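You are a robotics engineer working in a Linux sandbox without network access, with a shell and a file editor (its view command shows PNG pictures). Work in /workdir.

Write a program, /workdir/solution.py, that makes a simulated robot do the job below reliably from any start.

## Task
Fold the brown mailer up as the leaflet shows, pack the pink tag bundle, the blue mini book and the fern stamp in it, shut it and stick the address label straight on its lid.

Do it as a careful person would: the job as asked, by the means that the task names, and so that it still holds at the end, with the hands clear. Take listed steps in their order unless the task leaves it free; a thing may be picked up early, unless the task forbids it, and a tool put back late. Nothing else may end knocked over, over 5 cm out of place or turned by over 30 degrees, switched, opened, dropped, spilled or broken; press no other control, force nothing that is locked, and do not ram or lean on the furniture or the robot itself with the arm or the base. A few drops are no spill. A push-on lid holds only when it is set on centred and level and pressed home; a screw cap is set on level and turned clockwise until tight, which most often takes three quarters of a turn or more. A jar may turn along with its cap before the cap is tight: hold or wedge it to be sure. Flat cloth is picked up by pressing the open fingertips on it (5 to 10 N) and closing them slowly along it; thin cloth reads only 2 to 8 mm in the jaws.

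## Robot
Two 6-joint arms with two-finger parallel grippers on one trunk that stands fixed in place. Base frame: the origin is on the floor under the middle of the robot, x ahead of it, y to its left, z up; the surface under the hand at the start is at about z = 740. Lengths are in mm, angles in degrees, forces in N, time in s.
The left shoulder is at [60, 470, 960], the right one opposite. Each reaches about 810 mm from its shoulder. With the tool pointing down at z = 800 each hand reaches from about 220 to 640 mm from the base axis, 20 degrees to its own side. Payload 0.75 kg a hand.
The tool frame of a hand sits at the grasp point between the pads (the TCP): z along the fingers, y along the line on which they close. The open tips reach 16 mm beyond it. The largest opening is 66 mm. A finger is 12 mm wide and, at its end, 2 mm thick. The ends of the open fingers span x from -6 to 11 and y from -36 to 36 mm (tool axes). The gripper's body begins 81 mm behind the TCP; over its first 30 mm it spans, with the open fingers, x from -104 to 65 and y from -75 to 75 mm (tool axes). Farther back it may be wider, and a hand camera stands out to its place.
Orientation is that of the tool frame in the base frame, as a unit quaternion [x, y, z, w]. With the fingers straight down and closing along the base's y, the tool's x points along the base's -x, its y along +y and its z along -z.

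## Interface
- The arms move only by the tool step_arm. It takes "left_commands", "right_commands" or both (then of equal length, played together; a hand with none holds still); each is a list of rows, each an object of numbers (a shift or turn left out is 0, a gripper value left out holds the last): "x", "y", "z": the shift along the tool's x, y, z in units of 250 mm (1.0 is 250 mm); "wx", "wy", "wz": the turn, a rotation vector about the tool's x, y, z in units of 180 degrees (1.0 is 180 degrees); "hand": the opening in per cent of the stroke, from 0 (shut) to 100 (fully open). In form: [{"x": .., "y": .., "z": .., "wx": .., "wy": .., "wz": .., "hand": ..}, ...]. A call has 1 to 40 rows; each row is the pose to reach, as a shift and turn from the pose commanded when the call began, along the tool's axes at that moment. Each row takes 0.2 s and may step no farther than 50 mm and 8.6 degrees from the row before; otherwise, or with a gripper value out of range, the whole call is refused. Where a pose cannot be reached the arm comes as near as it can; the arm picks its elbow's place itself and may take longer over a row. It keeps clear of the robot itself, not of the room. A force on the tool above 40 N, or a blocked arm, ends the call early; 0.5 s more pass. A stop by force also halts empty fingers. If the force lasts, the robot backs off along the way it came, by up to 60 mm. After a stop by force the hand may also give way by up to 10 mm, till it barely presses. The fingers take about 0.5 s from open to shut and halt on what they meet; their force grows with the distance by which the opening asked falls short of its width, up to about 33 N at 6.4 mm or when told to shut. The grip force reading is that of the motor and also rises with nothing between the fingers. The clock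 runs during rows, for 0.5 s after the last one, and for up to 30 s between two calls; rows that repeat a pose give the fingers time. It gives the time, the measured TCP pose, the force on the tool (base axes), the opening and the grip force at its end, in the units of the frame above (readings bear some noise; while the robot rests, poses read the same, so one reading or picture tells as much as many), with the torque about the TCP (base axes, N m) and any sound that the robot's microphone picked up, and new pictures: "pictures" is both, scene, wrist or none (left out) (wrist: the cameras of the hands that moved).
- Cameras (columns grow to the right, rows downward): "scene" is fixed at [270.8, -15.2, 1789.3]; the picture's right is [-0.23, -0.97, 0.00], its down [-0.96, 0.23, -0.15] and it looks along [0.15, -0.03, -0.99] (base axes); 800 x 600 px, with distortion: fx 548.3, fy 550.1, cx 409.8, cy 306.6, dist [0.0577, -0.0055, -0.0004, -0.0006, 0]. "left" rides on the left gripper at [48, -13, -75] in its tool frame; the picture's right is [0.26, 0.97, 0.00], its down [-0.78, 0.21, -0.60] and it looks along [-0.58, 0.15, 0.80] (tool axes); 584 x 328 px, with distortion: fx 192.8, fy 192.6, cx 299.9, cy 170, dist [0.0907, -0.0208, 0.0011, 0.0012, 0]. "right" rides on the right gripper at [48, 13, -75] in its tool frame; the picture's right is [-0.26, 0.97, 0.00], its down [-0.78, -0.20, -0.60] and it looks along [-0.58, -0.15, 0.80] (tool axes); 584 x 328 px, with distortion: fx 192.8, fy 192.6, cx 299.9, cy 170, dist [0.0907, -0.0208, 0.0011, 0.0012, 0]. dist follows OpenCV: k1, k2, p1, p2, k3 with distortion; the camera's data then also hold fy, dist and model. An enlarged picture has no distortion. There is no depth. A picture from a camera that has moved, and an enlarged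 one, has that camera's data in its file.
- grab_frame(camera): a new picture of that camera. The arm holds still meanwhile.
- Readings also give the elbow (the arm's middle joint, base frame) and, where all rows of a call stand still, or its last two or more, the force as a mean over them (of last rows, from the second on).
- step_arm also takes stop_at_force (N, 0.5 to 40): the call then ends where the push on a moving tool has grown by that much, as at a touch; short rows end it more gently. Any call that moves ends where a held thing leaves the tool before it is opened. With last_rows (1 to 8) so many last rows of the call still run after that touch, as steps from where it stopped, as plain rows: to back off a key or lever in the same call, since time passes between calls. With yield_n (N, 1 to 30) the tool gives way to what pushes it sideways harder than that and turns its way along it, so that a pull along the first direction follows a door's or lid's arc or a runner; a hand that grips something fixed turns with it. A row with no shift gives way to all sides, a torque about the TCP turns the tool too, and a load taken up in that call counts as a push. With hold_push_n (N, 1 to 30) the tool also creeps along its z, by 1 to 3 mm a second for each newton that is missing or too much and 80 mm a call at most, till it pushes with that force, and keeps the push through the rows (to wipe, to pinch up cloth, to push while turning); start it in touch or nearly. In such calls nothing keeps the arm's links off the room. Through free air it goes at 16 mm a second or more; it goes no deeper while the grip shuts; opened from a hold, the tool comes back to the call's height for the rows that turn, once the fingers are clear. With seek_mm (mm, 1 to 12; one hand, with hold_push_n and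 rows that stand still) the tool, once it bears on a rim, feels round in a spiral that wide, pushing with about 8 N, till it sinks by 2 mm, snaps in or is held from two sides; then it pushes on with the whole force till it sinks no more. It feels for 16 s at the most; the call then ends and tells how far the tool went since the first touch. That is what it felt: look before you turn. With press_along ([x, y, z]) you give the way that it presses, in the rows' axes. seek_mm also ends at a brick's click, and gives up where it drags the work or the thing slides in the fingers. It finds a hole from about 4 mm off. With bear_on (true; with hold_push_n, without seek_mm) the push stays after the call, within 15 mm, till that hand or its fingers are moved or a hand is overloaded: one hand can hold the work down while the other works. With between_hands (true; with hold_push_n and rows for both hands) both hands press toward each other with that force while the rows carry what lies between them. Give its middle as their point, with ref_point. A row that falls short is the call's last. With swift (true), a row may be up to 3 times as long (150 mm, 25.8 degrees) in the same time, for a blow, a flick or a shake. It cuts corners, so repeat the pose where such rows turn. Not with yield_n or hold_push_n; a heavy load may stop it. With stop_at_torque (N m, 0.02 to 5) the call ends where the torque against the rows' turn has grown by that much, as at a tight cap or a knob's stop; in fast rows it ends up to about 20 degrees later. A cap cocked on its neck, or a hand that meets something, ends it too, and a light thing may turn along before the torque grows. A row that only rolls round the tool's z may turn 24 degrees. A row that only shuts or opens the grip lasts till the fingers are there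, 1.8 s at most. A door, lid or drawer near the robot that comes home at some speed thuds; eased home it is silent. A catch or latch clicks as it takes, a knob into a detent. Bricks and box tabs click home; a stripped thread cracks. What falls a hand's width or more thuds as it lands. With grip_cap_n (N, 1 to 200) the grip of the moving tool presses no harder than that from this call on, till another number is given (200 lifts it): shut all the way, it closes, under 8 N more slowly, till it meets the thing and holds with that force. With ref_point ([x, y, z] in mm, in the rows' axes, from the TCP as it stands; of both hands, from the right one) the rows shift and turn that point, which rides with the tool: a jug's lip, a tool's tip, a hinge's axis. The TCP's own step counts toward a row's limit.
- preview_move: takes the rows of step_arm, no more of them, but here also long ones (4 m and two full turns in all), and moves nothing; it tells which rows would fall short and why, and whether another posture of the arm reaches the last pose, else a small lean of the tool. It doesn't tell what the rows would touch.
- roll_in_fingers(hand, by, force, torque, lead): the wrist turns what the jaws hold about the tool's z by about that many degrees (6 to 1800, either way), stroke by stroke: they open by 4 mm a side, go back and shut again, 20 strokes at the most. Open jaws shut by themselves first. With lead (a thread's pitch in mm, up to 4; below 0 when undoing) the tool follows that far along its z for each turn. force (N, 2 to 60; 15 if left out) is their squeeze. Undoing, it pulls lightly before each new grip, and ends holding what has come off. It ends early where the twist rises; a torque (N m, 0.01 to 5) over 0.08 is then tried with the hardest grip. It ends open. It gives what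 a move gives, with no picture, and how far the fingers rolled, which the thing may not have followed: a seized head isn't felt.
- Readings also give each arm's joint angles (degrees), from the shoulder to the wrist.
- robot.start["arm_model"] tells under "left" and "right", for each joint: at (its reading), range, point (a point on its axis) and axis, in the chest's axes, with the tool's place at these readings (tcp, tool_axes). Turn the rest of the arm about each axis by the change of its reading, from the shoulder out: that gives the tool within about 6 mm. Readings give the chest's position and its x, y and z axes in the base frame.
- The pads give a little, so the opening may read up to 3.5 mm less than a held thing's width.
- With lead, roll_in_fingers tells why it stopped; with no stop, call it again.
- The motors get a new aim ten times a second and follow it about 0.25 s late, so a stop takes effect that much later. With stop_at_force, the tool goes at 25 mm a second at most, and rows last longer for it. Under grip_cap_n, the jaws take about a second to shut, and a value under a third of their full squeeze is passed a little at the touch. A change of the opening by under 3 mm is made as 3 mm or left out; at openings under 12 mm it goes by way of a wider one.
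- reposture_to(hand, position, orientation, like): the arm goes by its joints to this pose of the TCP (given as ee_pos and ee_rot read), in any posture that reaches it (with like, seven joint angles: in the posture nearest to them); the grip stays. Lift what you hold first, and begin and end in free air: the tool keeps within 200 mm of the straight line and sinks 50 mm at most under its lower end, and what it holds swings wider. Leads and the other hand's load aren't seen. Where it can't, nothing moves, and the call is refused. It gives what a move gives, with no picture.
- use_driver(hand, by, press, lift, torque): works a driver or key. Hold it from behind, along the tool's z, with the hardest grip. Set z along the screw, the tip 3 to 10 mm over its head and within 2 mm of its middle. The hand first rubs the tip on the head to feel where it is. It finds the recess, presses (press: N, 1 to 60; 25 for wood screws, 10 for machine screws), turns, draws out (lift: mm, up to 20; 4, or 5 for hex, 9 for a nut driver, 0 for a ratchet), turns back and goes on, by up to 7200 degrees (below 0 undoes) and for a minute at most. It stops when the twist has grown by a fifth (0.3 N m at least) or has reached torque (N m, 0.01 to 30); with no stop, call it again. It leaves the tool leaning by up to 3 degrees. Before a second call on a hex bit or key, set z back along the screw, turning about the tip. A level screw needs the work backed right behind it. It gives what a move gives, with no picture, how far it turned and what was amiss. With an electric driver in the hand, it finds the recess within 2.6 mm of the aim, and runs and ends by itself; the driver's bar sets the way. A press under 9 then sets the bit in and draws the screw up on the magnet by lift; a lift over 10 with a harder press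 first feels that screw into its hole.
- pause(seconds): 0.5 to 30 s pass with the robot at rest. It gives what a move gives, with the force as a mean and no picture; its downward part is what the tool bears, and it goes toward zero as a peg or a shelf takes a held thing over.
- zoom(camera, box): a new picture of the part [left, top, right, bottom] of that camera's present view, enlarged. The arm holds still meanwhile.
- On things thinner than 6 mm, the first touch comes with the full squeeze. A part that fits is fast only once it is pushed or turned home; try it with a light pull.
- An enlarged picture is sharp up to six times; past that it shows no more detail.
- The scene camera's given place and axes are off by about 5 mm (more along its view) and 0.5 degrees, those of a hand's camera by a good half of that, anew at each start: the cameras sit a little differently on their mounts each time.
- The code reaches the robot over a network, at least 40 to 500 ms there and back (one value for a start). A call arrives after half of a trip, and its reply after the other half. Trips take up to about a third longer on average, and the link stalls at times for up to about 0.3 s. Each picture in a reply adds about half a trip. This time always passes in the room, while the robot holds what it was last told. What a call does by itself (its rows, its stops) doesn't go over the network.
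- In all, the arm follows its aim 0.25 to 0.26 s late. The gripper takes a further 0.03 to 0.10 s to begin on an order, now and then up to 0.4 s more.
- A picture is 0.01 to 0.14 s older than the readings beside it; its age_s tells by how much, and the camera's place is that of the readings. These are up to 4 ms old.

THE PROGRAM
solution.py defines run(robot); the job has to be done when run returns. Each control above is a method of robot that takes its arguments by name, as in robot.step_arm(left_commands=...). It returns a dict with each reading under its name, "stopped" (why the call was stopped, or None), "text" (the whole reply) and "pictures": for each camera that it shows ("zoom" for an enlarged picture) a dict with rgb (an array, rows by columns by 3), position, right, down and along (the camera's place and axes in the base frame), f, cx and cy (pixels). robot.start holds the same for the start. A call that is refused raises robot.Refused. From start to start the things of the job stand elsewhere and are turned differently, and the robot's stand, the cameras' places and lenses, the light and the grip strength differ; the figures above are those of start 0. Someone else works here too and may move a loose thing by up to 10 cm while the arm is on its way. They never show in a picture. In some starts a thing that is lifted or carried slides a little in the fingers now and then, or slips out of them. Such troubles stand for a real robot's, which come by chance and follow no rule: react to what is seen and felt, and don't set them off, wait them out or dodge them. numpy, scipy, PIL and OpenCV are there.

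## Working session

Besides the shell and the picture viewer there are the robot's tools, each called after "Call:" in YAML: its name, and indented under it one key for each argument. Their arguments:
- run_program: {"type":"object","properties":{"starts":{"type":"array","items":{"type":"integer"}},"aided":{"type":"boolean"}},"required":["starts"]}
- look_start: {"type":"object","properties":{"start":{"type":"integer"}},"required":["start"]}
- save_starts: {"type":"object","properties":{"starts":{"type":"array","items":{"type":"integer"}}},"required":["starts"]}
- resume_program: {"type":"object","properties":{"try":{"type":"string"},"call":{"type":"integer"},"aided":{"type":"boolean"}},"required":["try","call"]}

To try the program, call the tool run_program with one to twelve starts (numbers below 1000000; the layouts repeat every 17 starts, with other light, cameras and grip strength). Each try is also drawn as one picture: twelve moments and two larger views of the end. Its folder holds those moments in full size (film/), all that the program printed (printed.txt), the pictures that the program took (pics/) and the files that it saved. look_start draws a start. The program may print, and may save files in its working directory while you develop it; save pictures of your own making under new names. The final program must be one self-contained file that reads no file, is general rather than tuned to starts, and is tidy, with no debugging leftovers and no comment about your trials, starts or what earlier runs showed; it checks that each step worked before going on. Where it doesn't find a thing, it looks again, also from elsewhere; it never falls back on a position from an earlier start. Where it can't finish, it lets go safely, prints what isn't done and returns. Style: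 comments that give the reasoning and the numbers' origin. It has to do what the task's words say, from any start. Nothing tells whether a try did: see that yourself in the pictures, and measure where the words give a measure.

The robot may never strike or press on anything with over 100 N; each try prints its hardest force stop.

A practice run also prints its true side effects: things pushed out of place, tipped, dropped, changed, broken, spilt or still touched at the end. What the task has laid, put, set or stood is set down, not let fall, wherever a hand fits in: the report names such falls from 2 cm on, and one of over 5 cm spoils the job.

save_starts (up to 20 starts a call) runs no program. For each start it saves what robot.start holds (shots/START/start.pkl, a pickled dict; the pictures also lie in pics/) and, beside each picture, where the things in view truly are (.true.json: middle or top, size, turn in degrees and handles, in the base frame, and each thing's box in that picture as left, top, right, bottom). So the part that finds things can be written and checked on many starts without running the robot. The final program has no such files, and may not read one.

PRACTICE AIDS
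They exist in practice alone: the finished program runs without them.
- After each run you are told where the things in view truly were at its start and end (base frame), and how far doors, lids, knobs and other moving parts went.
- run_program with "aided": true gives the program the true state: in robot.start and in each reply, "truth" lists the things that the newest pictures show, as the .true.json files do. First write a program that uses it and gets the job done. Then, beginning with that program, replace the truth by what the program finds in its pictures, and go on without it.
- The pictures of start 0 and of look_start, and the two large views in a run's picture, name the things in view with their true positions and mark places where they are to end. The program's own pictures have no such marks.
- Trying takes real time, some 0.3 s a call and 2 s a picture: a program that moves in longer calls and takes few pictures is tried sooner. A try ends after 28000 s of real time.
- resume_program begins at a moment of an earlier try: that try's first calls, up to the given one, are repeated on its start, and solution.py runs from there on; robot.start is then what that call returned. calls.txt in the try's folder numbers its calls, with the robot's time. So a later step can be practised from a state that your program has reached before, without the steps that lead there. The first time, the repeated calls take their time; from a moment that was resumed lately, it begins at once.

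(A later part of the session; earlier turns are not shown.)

```bash
cd /workdir && cat src/i_fold.py
```

```text
# ---------------------------------------------------------------- folding the box
# Where a fingertip pins the mailer down, how the hand stands (heading, tilt, roll), and the force.
STRIP_HOLD = ((-30, 205), (-90, 72, -90), 12)
EAR_HOLD = ((-10, 118), (-90, 86, 180), 10)
BOTTOM_HOLD = ((-25, 50), (-90, 86, 180), 12)


def named(part, arm):
    return part + (' L' if arm.sign > 0 else ' R')


def height(b, arm, name, edge):
    """How high a point on the edge of a panel is above the table."""
    return b.mailer.point(name, edge[0], arm.sign * edge[1])[2] - TABLE


def hook(b, arm, name, edge, inward, width, attitude, top, hold, push=5.0):
    """Lift the edge of a panel that lies flat, so that a finger can get under it afterwards.

    No finger is thin enough to slip under the card. So one stands on the mat against the edge,
    the other hand shoves the blank at it, and as long as it pushes toward the crease, friction
    lets it take the edge along on an arc. The panel keeps about a third of that bend.
    """
    other, shove = b.other(arm), 4.5
    b.hold(other, *hold, force=7)
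    held = other.pose(other.aim)[0]
    R, d = b.aim(arm, *attitude), b.along(arm, *inward, 0)
    foot = b.at(arm, *edge, 0) - 5 * d
    b.enter(arm, [(lower_jaw(foot, R), R)], 100)
    b.move({arm: [(lower_jaw(foot + 90 * Z, R),), (lower_jaw(foot + 8 * Z, R),)]})
    b.settle(arm)
    b.move({arm: [(lower_jaw(foot, R), None, None, -5 * Z), ()]}, step=3)

    def pushing(force):
        return None, None, None, force
    b.move({other: [pushing(-3 * d - 7 * Z), (held - 6 * d,), pushing(-(2 + shove) * d - 9 * Z), (),
                    pushing(-shove * d - 15 * Z), (), ()],
            arm: [(), (), pushing(shove * d - 5 * Z), (), (), pushing(push * d - 5 * Z)]}, step=1.5)
    unload = [pushing(push * d + f * Z) for f in (-3, -2, -2, -2, -1, -1, 0, 1)]
    spokes = [Z * sind(a) - d * cosd(a) for a in range(3, top + 1, 3)]
    crease = foot + width * d + 0.5 * Z
    b.move({arm: unload + [(lower_jaw(crease + (width - 0.8) * s, R), None, None, -push * s) for s in spokes] + [()],
            other: [()] * len(unload) + [pushing(shove * (s @ d) * d - 15 * Z) for s in spokes]})
    out = foot - 10 * d
    b.move({arm: [(arm.pose()[0], None, None, FREE), (lower_jaw(out + (width * sind(top) + 5) * Z, R),),
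                  (lower_jaw(out + 100 * Z, R),)],
            other: [(other.pose()[0], None, None, -10 * Z)]}, step=12)
    b.leave(arm)
    b.release(other)
    b.look({name: 0.55 * (top - 12)})


def raise_front(b):
    """Push the front wall up and over, far enough for it to spring back upright."""
    # Both hands reach farthest near the robot's middle line.
    arm, other, v = b.left, b.right, np.clip(10 - b.mailer.y, 28, 70)
    edge = (-134, v)
    if height(b, arm, 'front', edge) < 15:
        return hook(b, arm, 'front', edge, (1, 0), 72.5, (0, 77, -90), 48, ((38, -v), (-90, 55, -90)), push=7)
    b.hold(other, (40, 60), (-90, 55, -90))
    R, ahead, start = b.aim(arm, 0, 80, -90), b.mailer.R[:, 0], b.mailer.folds['front']

    def against(a):
        """At first the wall's edge rides on the finger; beyond upright the tip bears on its face."""
        r, off, past = (72, 0, 10 + a / 8) if a < 90 else (55, 2.5, 0)
        spoke, normal = Z * sind(a) - ahead * cosd(a), ahead * sind(a) + Z * cosd(a)
        point = b.at(arm, -61.5, max(v, 45), CARD / 2) + r * spoke - off * normal + past * R[:, 2]
        return lower_jaw(point, R), R, None, resistance(a, 180) / r * normal + ahead * max(0, 1 - a / 90)
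    # The jaws' play takes 8 degrees off the bend; a second go adds what the first fell short by.
    top = b.bent['front'] = min(163, b.bent['front'] + (88 - start) / 0.64 if start > 70 else overbend(88) + 8)
    outside = against(start)[0] - 8 * ahead
    b.enter(arm, [(outside, R), against(top)], 100)
    b.move({arm: [(outside + 80 * Z,), (outside,)]})
    b.move({arm: [against(a) for a in np.linspace(start, 86, 12)]}, step=6)
    b.move({arm: [against(a) for a in np.linspace(95, top, 7)]}, step=10)
    b.settle(arm)
    b.wait(12)
    b.move({arm: [(against(a)[0], R, None, FREE) for a in (140, 125, 110, 96, 70)]}, step=10)
    b.leave(arm, against(70)[0] + 70 * Z)
    b.release(other)
    b.look({'front': 86})


def raise_back(b, arm):
    """Raise the back wall by a wing of the lid, which keeps the lid in line with the wall."""
    other, name, edge = b.other(arm), named('wing', arm), (200, 145.2)
    if height(b, arm, name, edge) < 7:
        return hook(b, arm, name, edge, (0, -1), 63.5, (-90, 68, -90), 30, ((200, 20), None))

    def grip(wall, lid, wing, opening=0):
        """The lower finger lies under the wing, 38 mm from its crease."""
        R, t = b.panel(name, {'back': wall, 'lid': lid, name: wing})
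        return (R @ vec(200, arm.sign * 119.7, JAW * opening or CARD / 2) + t,
                R @ pointing(-90 * arm.sign, 0, -90 * arm.sign), opening)
    top = 159       # with the give of lid and wing this bends the wall to about 145 degrees

    def over(wall):
        """The lid is held back a little so that it passes above the front wall."""
        part = (wall - 76) / (top - 76)
        return grip(wall, -7 - 23 * part, -6 - 4 * part)
    b.hold(other, (-15, 45), (-90, 66))
    folds = b.mailer.folds
    if folds['back'] < 15:
        R = b.aim(arm, -90, 42, -90)
        under = [(lower_jaw(b.at(arm, 200, v, w), R), R) for v, w in ((160, 70), (155, 8), (150, 3.5), (120, 3.5))]
        b.enter(arm, [*under, grip(0, 0, 40), over(76), over(top), over(104)], 100)
        b.move({arm: under[:2]})
        b.settle(arm)
        b.move({arm: under[2:]}, step=5)
        b.move({arm: [grip(0, 0, 38, 100), grip(8, 4, 36, 100), grip(16, 8, 30, 100)]}, step=8)
        b.move({arm: [grip(16, 8, 30, opening) for opening in (80, 60, 40, 25, 12, 0, 0, 0, 0)]})
        rise = [grip(a, 12 - a / 4, 39.6 - 0.6 * a) for a in range(20, 77, 8)]
    else:
        tip, R, _ = grip(folds['back'], folds['lid'], folds[name])
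        b.enter(arm, [(tip, R), over(76), over(top), over(104)], 60)
        b.move({arm: [(tip - 70 * R[:, 2],), (tip,)]})
        b.grip(arm, 200)
        rise = [over(a) for a in np.linspace(min(folds['back'] + 5, 76), 76, 6)]
    if not 0.8 < arm.width < 7:
        raise Failed('the wing is not between the jaws')
    b.move({arm: rise}, step=12)
    # The wall is about to sweep over the bottom, so the other hand moves out to the strip.
    b.release(other)
    b.press({other: b.spot(other, *STRIP_HOLD[:2])}, 7)
    b.duty[other] = 'strip'

    def bend(angles):
        return [(*over(a), resistance(a, 180) / 73 * b.along(arm, -sind(a), 0, cosd(a)) - Z) for a in angles]
    b.move({arm: bend(np.linspace(83, top, 12)), other: [(None, None, None, b.along(arm, 1.5, 0, -7))]}, step=12,
           grip_cap_n=14)
    b.settle(arm)
    b.wait(12)
    b.move({arm: [(*over(a), FREE) for a in np.linspace(top - 10, 104, 5)]}, step=12)
    b.ungrip(arm, 100)
    tip, R, _ = over(104)
    b.leave(arm, tip - 45 * R[:, 2], tip - 45 * R[:, 2] + 90 * Z)
    b.release(other)
    b.look({'back': 86, 'lid': -6, name: 0})


def bend_back(b):
    """Press the back wall over with the fingertips: through the lid it cannot be bent far enough to stay."""
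    start = b.mailer.folds['back'] - 3
    top = b.bent['back'] = b.bent['back'] + 3

    def against(arm, a, off=3, out=0):
        """The fingers come round the ear from behind, and stand up as the wall goes down."""
        heading, tilt, r = [np.interp(a, (85, 110, 150), values) for values in
                            ((-135, -133, -125), (22, 34, 60), (58, 56, 54))]
        point = b.mailer.copy({'back': a}).point('back', 61.5 + r, arm.sign * 72, -off)
        return point + b.along(arm, 0, out, out / 2), b.aim(arm, heading, tilt)

    def poses(arm):
        return [against(arm, start, 26, 105), against(arm, start, 26)] + [against(arm, a) for a in (start, 110, top)]
    arm = max(b.arms, key=lambda arm: arm.posture_for(poses(arm))[0])
    b.hold(b.other(arm), *STRIP_HOLD)
    b.enter(arm, poses(arm), 0)
    b.move({arm: poses(arm)[:3]})
    b.move({arm: [(*against(arm, a), None, resistance(a, 180) / 56 * b.along(arm, -sind(a), 0, cosd(a)) * (a > 95))
                  for a in np.linspace(start, top, 12)]}, step=6)
    b.settle(arm)
    b.wait(12)
    b.move({arm: [(*against(arm, a), None, FREE) for a in np.linspace(top - 8, 82, 9)]
            + [against(arm, 82, 26), against(arm, 82, 26, 105)]}, step=8)
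    b.leave(arm)
    b.release(b.other(arm))
    b.look({'back': 91, 'lid': -3, 'back ear L': -15, 'back ear R': -15})


def fold_back_ear(b, arm):
    """Push a back ear round with the fingertips; the wing above it leaves no room for a grip."""
    name = named('back ear', arm)
    b.hold(b.other(arm), *EAR_HOLD)
    start = b.mailer.folds[name]
    top = b.bent[name] = min(162, b.bent[name] + (89 - start) / 0.64 if start > 70 else overbend(89) + 6)

    def behind(a, off=4, back=0):
        """Steep at first, to keep the camera above the feeder; then flat and low, under the wing.

        The push makes the wall lean back by some degrees.
        """
        heading, tilt, w, lean = [np.interp(a, (0, 30, 60, 90, 120, 155), values) for values in (
            (-105, -95, -85, -84, -82, -77), (52, 43, 38, 36, 32, 31), (32, 32, 30, 27, 23, 22), (0, 0, 2, 4, 5, 5))]
        R, wall = b.aim(arm, heading, tilt), min(b.mailer.folds['back'], 90 - lean)
        return b.mailer.copy({name: a, 'back': wall}).point(name, 61.5 + w, arm.sign * 137.7, -off) - back * R[:, 2], R
    b.enter(arm, [behind(a) for a in (start, 60, top, 80)], 0)
    b.move({arm: [(behind(start, 16, 40)[0] + 70 * Z * (start < 40),), behind(start, 16, 18), behind(start, 16)]})
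    b.settle(arm)
    b.move({arm: [(*behind(a), None, resistance(a, 68) / 48 * unit(behind(a + 1)[0] - behind(a)[0]))
                  for a in np.linspace(start, top, 12)]}, step=8)
    b.settle(arm)
    b.wait(12)
    b.move({arm: [(*behind(a), None, FREE) for a in np.linspace(top - 8, 80, 6)] + [behind(80, 8, 80)]}, step=12)
    b.leave(arm)
    b.look({name: 89, 'back': 84})


def fold_front_ear(b, arm):
    """Take a front ear between the jaws, which keeps its wall from leaning, and overbend it."""
    name = named('front ear', arm)
    b.hold(b.other(arm), *EAR_HOLD)
    start, leaning = b.mailer.folds[name] + 8, b.mailer.folds['front']

    def grip(a, opening=0):
        R, t = b.panel(name, {name: a, 'front': np.interp(a, (start, start + 40), (leaning, 87))})
        z, x = vec(sind(80), -arm.sign * cosd(80), 0), vec(cosd(80), arm.sign * sind(80), 0)
        return R @ vec(-103.5, arm.sign * 132.7, CARD / 2) + t, R @ axes(z, np.cross(z, x)), opening
    tip, R, _ = grip(start)
    top = b.bent[name] = min(160, b.bent[name] + (97 - start) / 0.64 if start > 78 else overbend(89) + 3)
    # At the end of the arc the wrist may run out of roll; the jaws then stay a little behind the ear.
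    turned = arm.choose(top - np.arange(0, 16, 3), lambda top: [grip(a) for a in (start, 100, top)])
    b.enter(arm, [grip(a) for a in (start, 100, turned, 90)], 55)
    b.move({arm: [(tip - 60 * R[:, 2] + 60 * Z,), (tip - 60 * R[:, 2],), (tip,)]})
    b.settle(arm)
    b.move({arm: [grip(start, opening) for opening in (50, 30, 15, 0, 0, 0)]})
    if not 0.8 < arm.width < 7:
        raise Failed('the ear is not between the jaws')
    b.move({arm: [(grip(a)[0], grip(min(a, turned))[1]) for a in np.linspace(start, top, 14)[1:]]}, step=12)
    b.settle(arm)
    b.wait(12)
    b.move({arm: [grip(a) for a in np.linspace(top - 16, 90, 6)]}, step=12)
    b.ungrip(arm, 40)
    tip, R, _ = grip(90)
    b.leave(arm, tip - 60 * R[:, 2], tip - 60 * R[:, 2] + 60 * Z)
    b.look({name: 89, 'front': 87})


def leaning_wall(b):
    """Below 85 degrees a wall lifts its ears into the side walls' way; beyond 90.5 it is in their way itself."""
    return next((wall for wall in ('back', 'front') if abs(b.mailer.folds[wall] - 88) > 1.8), None)


def stand(b, arm, wall):
    """Set a wall to 88 degrees with the jaws loosely astride it: within some degrees a crease stays as it is put."""
    start, opening = b.mailer.folds[wall], 40
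    name, point, z = {'back': (named('wing', arm), (200, 98), (-sind(25), -cosd(25))),
                      'front': ('front', (-125, 45), (sind(60), -cosd(60)))}[wall]

    def astride(a, lead=0, back=0):
        R, t = b.panel(name, {wall: a})
        fingers = vec(z[0], arm.sign * z[1], 0)
        tool = R @ axes(fingers, Z)
        return (R @ (vec(point[0], arm.sign * point[1], CARD / 2 + lead) - back * fingers) + t,
                tool @ turn(180 * Z) if tool[2, 0] > 0 else tool)
    b.enter(arm, [astride(start, back=80), astride(start), astride(88)], opening)
    b.move({arm: [astride(start, back=80), astride(start)]}, step=15)
    b.move({arm: [astride(88, np.sign(88 - start) * (JAW * opening - CARD / 2))]}, step=2)
    b.settle(arm)
    b.move({arm: [astride(88), astride(88, back=80)]}, step=10)
    b.leave(arm)
    b.look({wall: 88, 'lid': b.mailer.folds['lid']})


def curl_strip(b, arm):
    """Get a finger under a side strip, grip its end and crease the outer wall by standing it up."""
    outer, top, inner = (named(part, arm) for part in ('outer', 'top', 'inner'))

    def grip(a, bend, opening=0):
        R, t = b.panel(inner, {outer: a, top: 8, inner: bend})
        return (R @ vec(-33, arm.sign * 211.1, JAW * opening or CARD / 2) + t,
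                R @ pointing(-90 * arm.sign, 0, -90 * arm.sign), opening)
    R = b.aim(arm, -90, 55, -90)
    under = [(lower_jaw(b.at(arm, -33, v, w), R), R) for v, w in ((258, 70), (252, 9), (248, 4), (228, 5), (212, 18))]
    b.enter(arm, [*under, grip(45, 26), grip(91, 5), grip(55, 15)], 100)
    b.move({arm: under[:2]})
    b.settle(arm)
    b.move({arm: under[2:] + [grip(2, 45, 100)]}, step=8)
    b.move({arm: [grip(2, 45, opening) for opening in (80, 60, 40, 25, 12, 0, 0, 0, 0)]})
    if not 0.8 < arm.width < 7:
        raise Failed('the side strip is not between the jaws')
    b.move({arm: [grip(a, 47 - 0.46 * a) for a in np.linspace(15, 91, 6)]}, step=10)
    b.wait(6)
    b.move({arm: [grip(75, 10), grip(55, 15)]}, step=12)
    b.ungrip(arm, 50)
    tip, R, _ = grip(55, 15)
    b.leave(arm, tip - 55 * R[:, 2], b.at(arm, -33, 250, 130))
    b.look({outer: 50, top: 5, inner: 20})


def astride(b, arm, v, w, tilt, opening, finger=1, skew=0):
    """A pose with the jaws across a side wall and the outer (1) or inner (-1) fingertip at v, w."""
    R = b.aim(arm, skew - 90, tilt, 90)
    inward = R[:, 1] * np.sign(R[:, 1] @ b.along(arm, 0, -1, 0))
    return b.at(arm, -10, v, w) + finger * JAW * opening * inward, R, opening


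def roll_strip(b, arm):
    """Roll the strip over the ears and squeeze the double wall until its tabs click into the bottom."""
    outer, top, inner = (named(part, arm) for part in ('outer', 'top', 'inner'))
    # The inner finger pushes a straight strip up, rides over it and draws its end down; the outer one then
    # backs the wall. A strip that has been rolled before hangs over the ears, and the outer finger alone stands it up.
    straight = [(*pose, -1) for pose in ((200, 170, 85, 60), (200, 70, 82, 60), (165, 70, 80, 60), (125, 88, 76, 80),
                                         (100, 98, 72, 100), (82, 100, 68, 100), (65, 98, 65, 100), (42, 88, 62, 100))]
    rolled = [(*pose, 100, 1) for pose in ((185, 130, 74), (180, 60, 70), (148, 51, 62), (124, 55, 62), (110, 58, 63),
                                           (96, 55, 64))]
    backed = [(96, 45, 64, 100, 1), (96, 30, 72, 92, 1)]
    way = (rolled if b.mailer.folds[top] + b.mailer.folds[inner] > 55 else straight) + backed
    square = astride(b, arm, 90, 20, 89, 0)

    def skewed(way):
        return arm.choose([[astride(b, arm, *pose, skew) for pose in way] for skew in range(0, 30, 4)],
                          lambda path: path + [square])
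    path = skewed(way)
    b.enter(arm, path + [square], path[0][2])
    b.move({arm: path[:2]})
    b.move({arm: path[2:]}, step=8)
    b.release(b.other(arm))
    b.look({outer: 88, top: 60, inner: 70})
    heard = b.clicks
    for attempt in range(5):
        b.move({arm: [astride(b, arm, 96, 29, 82, 67), astride(b, arm, 96, 22, 89, 50)]}, step=6)
        b.settle(arm)
        b.move({arm: [astride(b, arm, 90, 20, 84 if attempt else 89, 0)] + [()] * 5}, step=6, grip_cap_n=30)
        # Three layers of card read under 10.2 mm: the tabs are then over their slots, and the fingers rub them in.
        for depth, force in ((0, 8), (2, 14), (4, 20)):
            if b.clicks < heard + 2 and arm.width < 10.2 and arm.pose()[0][2] > TABLE + 16:
                b.move({arm: [(*astride(b, arm, 90, 20 - depth, 89, 0), -force * Z), (), ()]}, step=3, grip_cap_n=10)
        if b.clicks > heard:
            b.mailer.folds.update({outer: 90, top: 82, inner: 98})
            b.duty[arm] = 'side wall'
            b.locked.add(arm)
            return b.look()
        # Where the tabs have stalled on the bottom, each fresh squeeze sets the creases a little further.
        shut = arm.width < 10.2
        b.move({arm: [(None, None, None, FREE), astride(b, arm, 96, 30, 80, 80), (), ()]})
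        b.look({top: 60, inner: 80})
        if shut and attempt:
            break
    # The strip's spring would lift the box along with the fingers, so the box is held while they leave.
    path = skewed(rolled + backed)[::-1]
    b.move({arm: path[:2]}, step=8)
    b.hold(b.other(arm), *BOTTOM_HOLD)
    b.move({arm: path[2:]}, step=8, partly=True)
    b.leave(arm)
    b.look({outer: 51, top: 40, inner: 50})


def build_side(b, arm):
    """Take the next step with a side strip."""
    inner, edge = named('inner', arm), (-10, 243.4)
    if height(b, arm, inner, edge) < 12:
        return hook(b, arm, inner, edge, (0, -1), 74, (-90, 68, -90), 63, ((-12, 50), BOTTOM_HOLD[1]))
    if b.mailer.folds[named('outer', arm)] < 25:
        b.hold(b.other(arm), *BOTTOM_HOLD)
        return curl_strip(b, arm)
    for _ in range(4):
        if leaning_wall(b):
            stand(b, b.other(arm), leaning_wall(b))
    b.hold(b.other(arm), *BOTTOM_HOLD)
    roll_strip(b, arm)


def fold_box(b):
    """The leaflet's first four steps: front and back wall, ears, outer walls, inner walls."""
    def fold(name):
        return b.mailer.folds[name]

    def nearer():
        return b.left if b.mailer.y > -40 else b.right
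    # At x = 405 the hand that lifts the front wall's edge just clears the robot's platform.
    b.slide(b.best_place(410, -10, 0, NAMES, dxs=(0, 10)), 7)
    b.until(lambda: fold('front') > 84.5 or b.bent['front'] > 162, lambda: raise_front(b), 9)
    # At x = 325 the lid is within reach, and a hand at the side walls still clears the platform.
    flat = [name for name in NAMES if not name.startswith('front')]
    b.slide(b.best_place(322, -10, 1, flat), 9)
    b.until(lambda: fold('back') > 70, lambda: raise_back(b, nearer()), 9)
    b.until(lambda: fold('back') > 89 or b.bent['back'] > 159, lambda: bend_back(b))
    b.slide(b.best_place(322, -5, 1, ('inner L', 'inner R'), high=[(60, 170, -262, -200)]), 14)
    for arm in b.arms:
        for name, step in ((named('back ear', arm), fold_back_ear), (named('front ear', arm), fold_front_ear)):
            b.until(lambda: fold(name) > (75 if b.bent[name] > 159 else 85.5), lambda: step(b, arm), 5)
    b.slide(b.best_place(322, b.mailer.y, 0, ('inner L', 'inner R'), low=[(-55, 10, 246, 285)]), 14)
    b.until(lambda: b.left in b.locked, lambda: build_side(b, b.left), 10)
    b.carry(b.left, b.best_place(330, 25, 0, ('bottom', 'outer R', 'inner R'), high=[(-60, 15, -350, -246)]))
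    b.release(b.left)
    b.look()
    b.until(lambda: b.right in b.locked, lambda: build_side(b, b.right), 10)
    b.carry(b.right, Mailer(*HOME))
    b.release(b.right)
    b.look()
```

```bash
cd /workdir && cat src/e_fit.py src/f_survey.py src/j_pack.py
```

```text
# ---------------------------------------------------------------- fitting the model to pictures
def refine(residuals, x, sigma, scale, rounds=4):
    """Robust least squares from x, with a prior of width sigma about zero; also gives its spread."""
    for _ in range(rounds):
        r = residuals(x)
        J = np.array([(residuals(x + 0.01 * e) - r) / 0.01 for e in np.eye(len(x))]).T
        weight = 1 / (scale ** 2 + r ** 2)
        H = J.T @ (weight[:, None] * J) + np.diag(1 / sigma ** 2)
        x = x - np.linalg.solve(H, J.T @ (weight * r) + x / sigma ** 2)
    return x, np.sqrt(np.diag(np.linalg.inv(H)))


def is_card(tint):
    return (tint[..., 0] > 3.6) & (tint[..., 1] > 0) & (tint[..., 2] > 0.1)


def is_mat(tint):
    return (tint[..., 0] > 3.3) & (tint[..., 1] < -0.1)


class Shot:
    """A picture as taken, which yields its true view once the camera's errors are known."""

    def __init__(self, picture, arm=None):
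        self.given, self.arm = View(picture), arm
        self.tint = cv2.GaussianBlur(tints(self.given.rgb), (0, 0), 0.7)
        if arm:
            self.q = arm.q
            self.tcp, self.R = arm.chain(arm.q)[2:]

    def view(self, scene_error, q=None):
        """The camera's true view, or the one it would have with the arm's joints at q."""
        if not self.arm:
            return self.given.moved(turn(scene_error[:3]), scene_error[3:], self.given.eye)
        p, R = self.arm.chain((self.q if q is None else q) + self.arm.offsets)[2:]
        mount = self.arm.mount
        return self.given.moved(R @ turn(mount[:3]) @ self.R.T, p + R @ mount[3:] - self.tcp, self.tcp)


def rim_points(frames, eye, rims):
    """These rim points on the face that the eye sees, with the outward normal and the tangent."""
    R = frames[0][RIM_PANEL[rims]]
    p = np.einsum('nij,nj->ni', R, RIM_POINT[rims]) + frames[1][RIM_PANEL[rims]]
    face = R[:, :, 2]
    p = p + face * np.sign(np.sum((eye - p) * face, 1))[:, None] * CARD / 2
    normal = np.einsum('nij,nj->ni', R, RIM_NORMAL[rims])
    return p, normal, np.cross(face, normal)


def rim_pixels(view, frames, rims):
    """Those of the rim points that lie in the picture, their pixels and their outward normals there."""
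    p, normal, tangent = rim_points(frames, view.eye, rims)
    pixels = view.pixel(p)
    along = view.pixel(p + tangent) - pixels
    across = np.column_stack([-along[:, 1], along[:, 0]]) / (np.linalg.norm(along, axis=1)[:, None] + 1e-9)
    across *= np.sign(np.sum((view.pixel(p + normal) - pixels) * across, 1))[:, None]
    seen = view.inside(pixels, 4) & ((p - view.eye) @ view.R[:, 2] > 30)
    return rims[seen], pixels[seen], across[seen]


def edges_on_mat(shot, view, frames, reach):
    """Where card gives way to the green mat within reach pixels of each cut edge of the model."""
    rims, pixels, across = rim_pixels(view, frames, np.flatnonzero(RIM_CUT))
    if not len(rims):
        return rims, pixels, across
    s = np.arange(-reach - 2, reach + 2.1, 0.5)
    line = view.sample(pixels[:, None] + s[None, :, None] * across[:, None], shot.tint)
    s = s[4:-4]
    level = line[..., 1] + 0.5 * line[..., 0]
    score = (level[:, 2:-6] - level[:, 6:-2]) * is_card(line[:, :-8]) * is_mat(line[:, 8:])
    score = score * np.exp(-0.25 * (s / reach) ** 2)
    near = np.abs(s - s[score.argmax(1), None]) < 1.6
    slope = np.maximum(0, -np.gradient(level, axis=1))[:, 4:-4] ** 2 * near + 1e-12
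    pixels = pixels + ((slope * s).sum(1) / slope.sum(1))[:, None] * across
    found = score.max(1) > 0.15
    return rims[found], pixels[found], across[found]


def misfit(view, frames, edges):
    """Pixels by which the model misses each edge that was found."""
    rims, pixels, across = edges
    return np.sum((view.pixel(rim_points(frames, view.eye, rims)[0]) - pixels) * across, 1)


def trace_blank(shot, view, mailer):
    """The flat blank's edges in one picture, whose camera may be some degrees off."""
    frames = mailer.frames()
    about = shot.tcp if shot.arm else mailer.at(0, 0, 0)

    def shifted(x):
        return view.moved(turn(x[:3]), x[3:], about)
    x = np.zeros(6)
    for reach in (30, 22, 16, 10, 6, 4, 3, 2, 2) if shot.arm else (10, 6, 4, 3, 2, 2):
        edges = edges_on_mat(shot, shifted(x), frames, reach)
        if len(edges[0]) < 40:
            return None
        x, _ = refine(lambda x: misfit(shifted(x), frames, edges), x, vec(3, 3, 3, 8, 8, 8), max(0.6, reach / 2))
    good = np.abs(misfit(shifted(x), frames, edges)) < 1
    return [part[good] for part in edges] if good.mean() > 0.7 else None


def find_blank(shot):
    """Rough place of the flat blank: where its outline has card inside and the mat outside."""
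    cell = 3.0
    xs, ys = np.arange(-150, 900, cell), np.arange(-600, 600, cell)
    tint = tints(shot.given.plan(xs, ys, TABLE + CARD))
    mat, card = is_mat(tint).astype(np.float32), is_card(tint).astype(np.float32)
    span = np.arange(-120, 121) * cell
    offsets = np.stack(np.meshgrid(span, span, indexing='ij'), -1)
    best = (0, None)
    for yaw in range(-90, 91, 3):
        blank = (FLAT[flat_cell(*np.moveaxis(offsets @ turn(Z * yaw)[:2, :2], -1, 0))] >= 0).astype(np.float32)
        outside = cv2.dilate(blank, np.ones((9, 9))) - blank
        inside = blank - cv2.erode(blank, np.ones((9, 9)))
        score = (cv2.matchTemplate(mat, outside - blank, cv2.TM_CCORR)
                 + 0.3 * cv2.matchTemplate(card, inside, cv2.TM_CCORR)) / outside.sum()
        row, col = np.unravel_index(score.argmax(), score.shape)
        if score[row, col] > best[0]:
            best = (score[row, col], Mailer(xs[row + 120], ys[col + 120], yaw))
    return best[1] if best[0] > 0.4 else None


def calibrate(traced, mailer, arms):
    """Fit the blank's place, the joints' offsets and all cameras' errors to the traced edges.

    The priors are the task's figures: joints some degrees off, cameras half a degree and 5 mm.
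    """
    def apply(x):
        for arm, part in zip(arms, (x[9:21], x[21:33])):
            arm.offsets, arm.mount = part[:6], part[6:]
        return Mailer(mailer.x + x[0], mailer.y + x[1], mailer.yaw + x[2]), x[3:9]

    def residuals(x):
        blank, scene_error = apply(x)
        frames = blank.frames()
        return np.concatenate([misfit(shot.view(scene_error), frames, edges) for shot, edges in traced])
    sigma = np.r_[20, 20, 5, [0.5] * 3, [5] * 3, np.tile(np.r_[[2.5] * 6, [0.3] * 3, [3] * 3], 2)]
    x = np.zeros(33)
    for scale in (20, 6, 2):
        x, _ = refine(residuals, x, sigma, scale, 3)
    return (*apply(x), np.median(np.abs(residuals(x))))


# ---------------------------------------------------------------- first look
def park(b, *arms):
    """Hands out to the sides, clear of the table and of the scene camera's view."""
    for arm in arms:
        b.swing(arm, vec(250, arm.sign * 520, 1080), pointing(0, 90))
        b.duty[arm] = 'away'


def shoot(b, arm=None):
    camera = arm.side if arm else 'scene'
    return Shot(b.link.grab_frame(camera=camera)['pictures'][camera], arm)


def close_up(b, arm, points):
    """An enlarged picture of these points; the robot widens the frame to the picture's shape."""
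    view = b.cameras[arm].view(b.scene_error, arm and arm.q)
    size = vec(*view.rgb.shape[1::-1])
    pixels = np.clip(view.pixel(points), 0, size)
    # Past six times there is no more detail.
    span = size * np.clip(((np.ptp(pixels, axis=0) + 24) / size).max(), 1 / 6, 1)
    corner = np.clip((pixels.min(0) + pixels.max(0) - span) / 2, 0, size - span)
    box = [int(x) for x in (*corner, *(corner + span))]
    return Shot(b.link.zoom(camera=arm.side if arm else 'scene', box=box)['pictures']['zoom'], arm)


def sight_blank(b):
    """The flat blank in the scene camera's picture: the picture, the rough place and the edges."""
    shot = shoot(b)
    mailer = find_blank(shot)
    if mailer:
        shot = close_up(b, None, mailer.outline())
        edges = trace_blank(shot, shot.given, mailer)
        if edges:
            return shot, mailer, edges
    raise Failed('the flat mailer is not in sight')


def measure_robot(b):
    """Use the flat blank as a target to measure the errors of arms and cameras."""
    park(b, *b.arms)
    shot, mailer, edges = sight_blank(b)
    traced = [(shot, edges)]
    for arm in b.arms:
        s = arm.sign
        # Postures like those of the work: from the side, the front and the back, rolled both ways.
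        for x, y, heading, tilt, roll in ((310, 200, -60, 88, 0), (310, 170, -90, 60, 80), (270, 40, -10, 70, 80),
                                          (270, 60, 0, 75, 0), (320, -30, -60, 75, -70), (340, 130, -90, 55, -90),
                                          (440, 130, -130, 70, -60), (430, 120, -140, 75, 10), (370, 120, -90, 70, 0),
                                          (320, 290, -78, 16, 180)):
            b.swing(arm, vec(x, s * y, 880 if tilt > 20 else 975), pointing(s * heading, tilt, s * roll))
            b.wait(0.5)
            shot = shoot(b, arm)
            edges = trace_blank(shot, shot.view(None), mailer)
            if edges:
                traced.append((shot, edges))
        park(b, arm)
    # The blank has to have lain still meanwhile, and each hand has to have seen it from most places.
    if sight_blank(b)[1].apart(mailer) > 12 or min(sum(s.arm is arm for s, _ in traced) for arm in b.arms) < 6:
        raise Failed('the mailer was not seen lying still')
    mailer, scene_error, spread = calibrate(traced, mailer, b.arms)
    if spread > 1:
        raise Failed('the pictures of the mailer do not agree')
    b.mailer, b.scene_error = mailer, scene_error


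def survey(b):
    b.until(lambda: b.mailer, lambda: measure_robot(b), 3)
    for name in ITEMS:
        find_item(b, name)
    find_label(b)


# ---------------------------------------------------------------- packing and shutting
def pack(b, name):
    """Lay one thing in the middle of the box, on top of those that are there."""
    arm = b.left
    b.release(arm)
    thing = find_item(b, name)

    def hand(heading):
        """Leaning by 8 degrees keeps the camera clear of the open lid."""
        return pointing(heading, 82, 180)

    def way_in():
        level = CARD + sum(ITEMS[done][2] for done in b.packed)
        return [(b.mailer.at(4, v, w), hand(b.mailer.yaw)) for v, w in ((190, 130), (0, 115), (0, level + 13), (0, level + 5))]

    def way_up(flip):
        return [(thing.centre + (w - thing.size[2] / 2) * Z, hand(thing.yaw + flip)) for w in (120, 30, 5)]
    rating, q, flip = max(((*arm.posture_for(way_up(flip) + way_up(flip)[:1] + way_in()), flip) for flip in (0, 180)),
                          key=lambda option: option[0])
    if rating < -2:
        raise Failed('the %s is out of reach' % name)
    b.repose(arm, q)
    b.duty[arm], arm.opening = 'working', min(100, (thing.size[1] + 20) / (2 * JAW))
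    b.move({arm: [(way_up(flip)[0][0] - 50 * Z,)]})
    seen = check_item(b, arm, name, thing)
    seen.yaw = thing.yaw + wrap(seen.yaw - thing.yaw, 180)
    thing = b.things[name] = seen
    above, near, down = way_up(flip)
    b.move({arm: [near]})
    b.settle(arm)
    b.move({arm: [down]}, step=8)
    b.settle(arm)
    b.grip(arm, 8)

    def held():
        # The pads give by up to 3.5 mm.
        if not -5 < arm.width - thing.size[1] < 4:
            raise Failed('the %s is not between the jaws' % name)
    held()
    arm.carrying = True
    b.move({arm: [above] + way_in()[:1]}, step=20)
    held()
    b.look()
    _, over, near, down = way_in()
    b.move({arm: [over]}, step=20)
    b.settle(arm)
    held()
    b.move({arm: [near]}, step=12)
    b.settle(arm)
    b.move({arm: [down, (None, None, None, -2 * Z), ()]}, step=4)
    held()
    arm.carrying = False
    b.ungrip(arm, (thing.size[1] + 10) / (2 * JAW))
    b.leave(arm, over[0], way_in()[0][0])
    b.look()
    b.packed.append(name)
    del b.things[name]


def fold_flap(b):
    """Crease the tuck flap no further than tucking needs: its spring is what holds the lid shut."""
    arm = b.left
    b.clamp(b.right, Mailer(*HOME) if b.mailer.apart(Mailer(*HOME)) > 15 else None)

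    def grip(a, flip, opening=0, back=0):
        R, t = b.panel('flap', {'flap': a})
        z = vec(-sind(15), -cosd(15), 0)
        return R @ (vec(300, 62, CARD / 2) - back * z) + t, R @ axes(z, flip * Z), opening
    start, top = b.mailer.folds['flap'], 112
    flip = max((1, -1), key=lambda flip: arm.posture_for(
        [grip(start, flip, back=90)] + [grip(a, flip) for a in (start, 55, top)])[0])
    b.enter(arm, [grip(start, flip, back=90)] + [grip(a, flip) for a in (start, 55, top, 62)], 60)
    b.move({arm: [grip(start, flip, 60, back) for back in (90, 30, 0)]})
    b.settle(arm)
    b.move({arm: [grip(start, flip, opening) for opening in (40, 20, 0, 0, 0)]})
    if not 0.8 < arm.width < 7:
        raise Failed('the flap is not between the jaws')
    b.move({arm: [grip(a, flip) for a in np.linspace(start, top, 13)[1:]]}, step=12)
    b.settle(arm)
    b.move({arm: [grip(a, flip) for a in np.linspace(top - 10, 62, 5)]}, step=12)
    b.ungrip(arm, 40)
    b.leave(arm, grip(62, flip, back=90)[0])
    b.look({'flap': 60, 'lid': b.mailer.folds['lid']})


def fold_wing(b, arm):
    """Push a wing round with one finger, then squeeze it flat on the lid so that it stays past square."""
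    name = named('wing', arm)
    b.clamp(b.other(arm))
    lid, t = b.panel('lid', {})
    R = lid @ axes(vec(-sind(25), -arm.sign * cosd(25), 0), Z)
    R = R @ turn(180 * Z) if R[2, 0] > 0 else R

    def behind(a, out=0, push=False):
        """The front finger behind the wing; while pushing it leads by what the lid and the arm give."""
        r = np.interp(a, (0, 60, 90, 140), (52, 54, 50, 45))
        lead, force = np.interp(a, (-15, 15, 60, 100), (0, 7, 7, 0)), np.interp(a, (-15, 15, 140), (0, 0.8, 1.2))
        point = vec(194, arm.sign * (81.7 + r * cosd(a) + out), CARD / 2 + r * sind(a) + push * lead - 100 * JAW)
        return lid @ point + t, R, 100, push * force * lid @ vec(0, -arm.sign * sind(a), cosd(a))
    start = min(b.mailer.folds[name], 90) - 15
    sweep = [behind(a, push=True) for a in np.linspace(start, 135, 11)[1:]]
    b.enter(arm, sweep, 100)
    b.move({arm: [behind(start, 70), behind(start)]})
    b.settle(arm)
    b.move({arm: sweep}, step=10)
    flat = lid @ vec(194, arm.sign * 42, 1.5 * CARD) + t
    b.move({arm: [(flat, R, 30, FREE), (flat, R, 0), (), ()]}, step=6, grip_cap_n=6)
    b.wait(3)
    if not 4 < arm.width < 14:
        raise Failed('wing and lid are not between the jaws')
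    b.ungrip(arm, 30)
    b.move({arm: [behind(135), behind(110), behind(90), behind(90, 70)]}, step=12)
    b.leave(arm)
    b.look({name: 100, 'lid': b.mailer.folds['lid']})


def shut_lid(b):
    """One hand spans lid and flap, swings them down and tucks the flap in behind the front wall."""
    arm = b.right
    b.steady(b.left)

    def on_lid(a, r, off=0):
        return b.mailer.copy({'lid': a}).point('lid', 255 - r, -25, -off)

    def span(rear, front, tilt):
        d = (rear - front) @ b.mailer.R
        R = b.mailer.R @ turn(Y * np.degrees(np.arctan2(-d[2], d[0]))) @ pointing(90, tilt)
        return (rear + front) / 2, R, min(100, np.linalg.norm(d) / (2 * JAW))

    def both(a, flap, r, off=0, tilt=66):
        """One fingertip on the lid, r from the flap's crease, and one on the flap."""
        return span(on_lid(a, r, off), b.mailer.copy({'lid': a, 'flap': flap}).point('flap', 295, -25, 0), tilt)

    def lid_only(a, r):
        return span(on_lid(a, r), on_lid(a, r) - b.mailer.R @ vec(66, 0, 6), 66)
    start = b.mailer.folds['lid']
    swing = [both(a, 86 + a / 5, 12 + a * a / 90) for a in (10, 25, 40, 48) if a > start + 4]
    # The open lid is at the end of the arm's reach, and leaning toward the shoulder gains some.
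    first = arm.choose([both(start, 86 + start / 5, 12 + max(start, 0) ** 2 / 90, 8, tilt) for tilt in (66, 60, 54, 48)],
                       lambda pose: [(pose[0] + 42 * Z, pose[1]), pose])
    b.enter(arm, [(first[0] + 42 * Z, first[1]), first, *swing, both(66, 120, 40), lid_only(90, 25)], first[2])
    b.move({arm: [(b.at(arm, 20, 200, 235),), (first[0] + 42 * Z,)]})
    b.settle(arm)
    b.move({arm: [first] + swing}, step=8)
    b.settle(arm)
    # The flap must be at 106 degrees as it passes the front wall; the jaws' play takes up the rest.
    tuck = [both(50, 108, 40), both(50, 124, 38), ()] + [both(a, 124, 38) for a in (55, 60, 66)]
    b.move({arm: tuck + [both(66, 100, 40), lid_only(67, 38)]}, step=5)
    b.look({'lid': 67, 'flap': 105})
    if b.mailer.point('flap', 320, 0) @ b.mailer.R[:, 0] < b.mailer.point('front', -134, 0) @ b.mailer.R[:, 0]:
        raise Failed('the flap is outside the front wall')
    b.move({arm: [lid_only(72, 35), lid_only(80, 30), lid_only(88, 25)]}, step=5)
    b.move({arm: [(*lid_only(90, 25), -8 * Z), (), ()]}, step=3)
    b.leave(arm, lid_only(90, 25)[0] + 100 * Z)
    b.release(b.left)
    b.look({'lid': 91, 'flap': 88})


def shut_box(b):
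    b.until(lambda: b.mailer.folds['flap'] > 45, lambda: fold_flap(b))
    for arm in b.arms:
        b.until(lambda: b.mailer.folds[named('wing', arm)] > 88, lambda: fold_wing(b, arm))
    b.release(*b.arms)
    b.look()
    b.until(lambda: b.mailer.folds['lid'] > 86, lambda: shut_lid(b))


# ---------------------------------------------------------------- the label
def label_hand(heading, slope, swivel, roll):
    """Jaws on the faces of a label that slopes down along its length; the fingers come in askew by swivel."""
    R = pointing(heading, slope, roll)
    return turn(R[:, 1] * np.sign(R[2, 1]) * swivel) @ R


def stick_label(b):
    """Peel the label off the feeder by its free end, and roll it down on the lid from the far end on."""
    arm, other = b.right, b.left
    label = find_label(b)
    length, bite = label.size[0] - 11, 11 - label.size[0] / 2

    def on_lid(u, w):
        return b.mailer.at(u, LABEL_PLACE, 75 + w)

    def poses(style):
        R, placing = label_hand(label.yaw, 30, *style), label_hand(b.mailer.yaw, 38, *style)
        grip = label.at(bite, 0)
        return [(grip - 50 * R[:, 2] + 90 * Z, R), (label.at(bite - 45, 0), R), (grip, R), (grip + 110 * Z, R),
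                (on_lid(-14, 95), placing), (on_lid(bite, 7), placing), (on_lid(-60, 9), placing)]
    style = max(((swivel, roll) for swivel in (35, 22, 48) for roll in (90, -90)),
                key=lambda style: round(arm.posture_for(poses(style))[0]))
    b.swing(arm, *poses(style)[0], poses(style)[1:])
    b.duty[arm], arm.opening = 'working', 45
    b.move({arm: [poses(style)[1]]})
    b.settle(arm)
    label = b.things['label'] = check_label(b, arm, label)
    _, before, grip, _, over, _, _ = poses(style)
    b.move({arm: [before, grip]}, step=8)
    b.settle(arm)
    b.move({arm: [(grip[0] + 4 * Z,)]})
    b.grip(arm, 10)
    # 63 mm of the label stick to the liner; the part that is free is kept straight, at 33 degrees.
    b.move({arm: [(label.at(-18 + min(k, 63) - (16 + k) * cosd(33), 0) + (16 + k) * sind(33) * Z,)
                  for k in (5, 10, 20, 30, 45, 63, 75, 90)]}, step=4)
    b.look()
    b.move({arm: [(arm.pose(arm.aim)[0] + 45 * Z,), (on_lid(-14, 95), label_hand(b.mailer.yaw, 38, *style))]}, step=15)
    b.settle(arm)
    shift, skew = label_in_hand(b, arm, label_hand(b.mailer.yaw, 38, *style))
    R = label_hand(b.mailer.yaw - skew, 38, *style)
    for slope in (46, 38, 28, 16, 5):
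        b.move({arm: [(on_lid(46 - length * cosd(min(slope, 38)), length * sind(slope)) - shift, R)]}, step=4)
        b.settle(arm)
    # The other hand holds the label down while the finger slides out from under the glue.
    R = b.aim(other, -90, 60)
    b.press({other: (on_lid(22, 0), R)}, 5)
    b.ungrip(arm, 15)
    b.move({arm: [(on_lid(u, 9) - shift,) for u in (-40, -50, -60)]}, step=3)
    b.move({arm: [(on_lid(-66, 55),), (b.mailer.at(-50, -150, 150),)]})
    b.duty[arm], b.duty[other] = 'away', 'lid'
    b.stuck = True


def smooth_label(b):
    """Press the label down all over, two spots at a time, from the middle outward."""
    arm = b.left
    b.release(arm)
    b.look()
    R = b.aim(arm, -90, 66)
    b.enter(arm, [(b.mailer.at(0, LABEL_PLACE, 80), R)], 0)
    b.move({arm: [(b.mailer.at(0, LABEL_PLACE, 130),)]})
    for v in (0, 21, -21):
        for u, opening in ((0, 40), (7, 100), (-7, 100)):
            spot = b.mailer.at(u, LABEL_PLACE + v, 76)
            b.move({arm: [(spot + 10 * Z, R, opening)]}, step=10)
            b.move({arm: [(spot,), (None, None, None, -6 * Z), (), (None, None, None, FREE), (spot + 10 * Z,)]}, step=4)
    b.leave(arm, arm.pose()[0] + 60 * Z)


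def run(robot):
    b = Bench(robot)
    steps = [('finding the things', survey), ('folding the mailer', fold_box),
             *[('packing the ' + name, lambda b, name=name: b.until(lambda: name in b.packed, lambda: pack(b, name), 6))
               for name in ITEMS],
             ('shutting the mailer', shut_box),
             ('sticking the label on', lambda b: b.until(lambda: b.stuck, lambda: stick_label(b))),
             ('smoothing the label', smooth_label)]
    for i, (_, step) in enumerate(steps):
        try:
            step(b)
        except (Failed, robot.Refused) as trouble:
            print('Stopped: %s. Not done: %s.' % (trouble, ', '.join(what for what, _ in steps[i:])))
            b.let_go()
            return
    print('The mailer is folded, packed, shut and labelled.')
```

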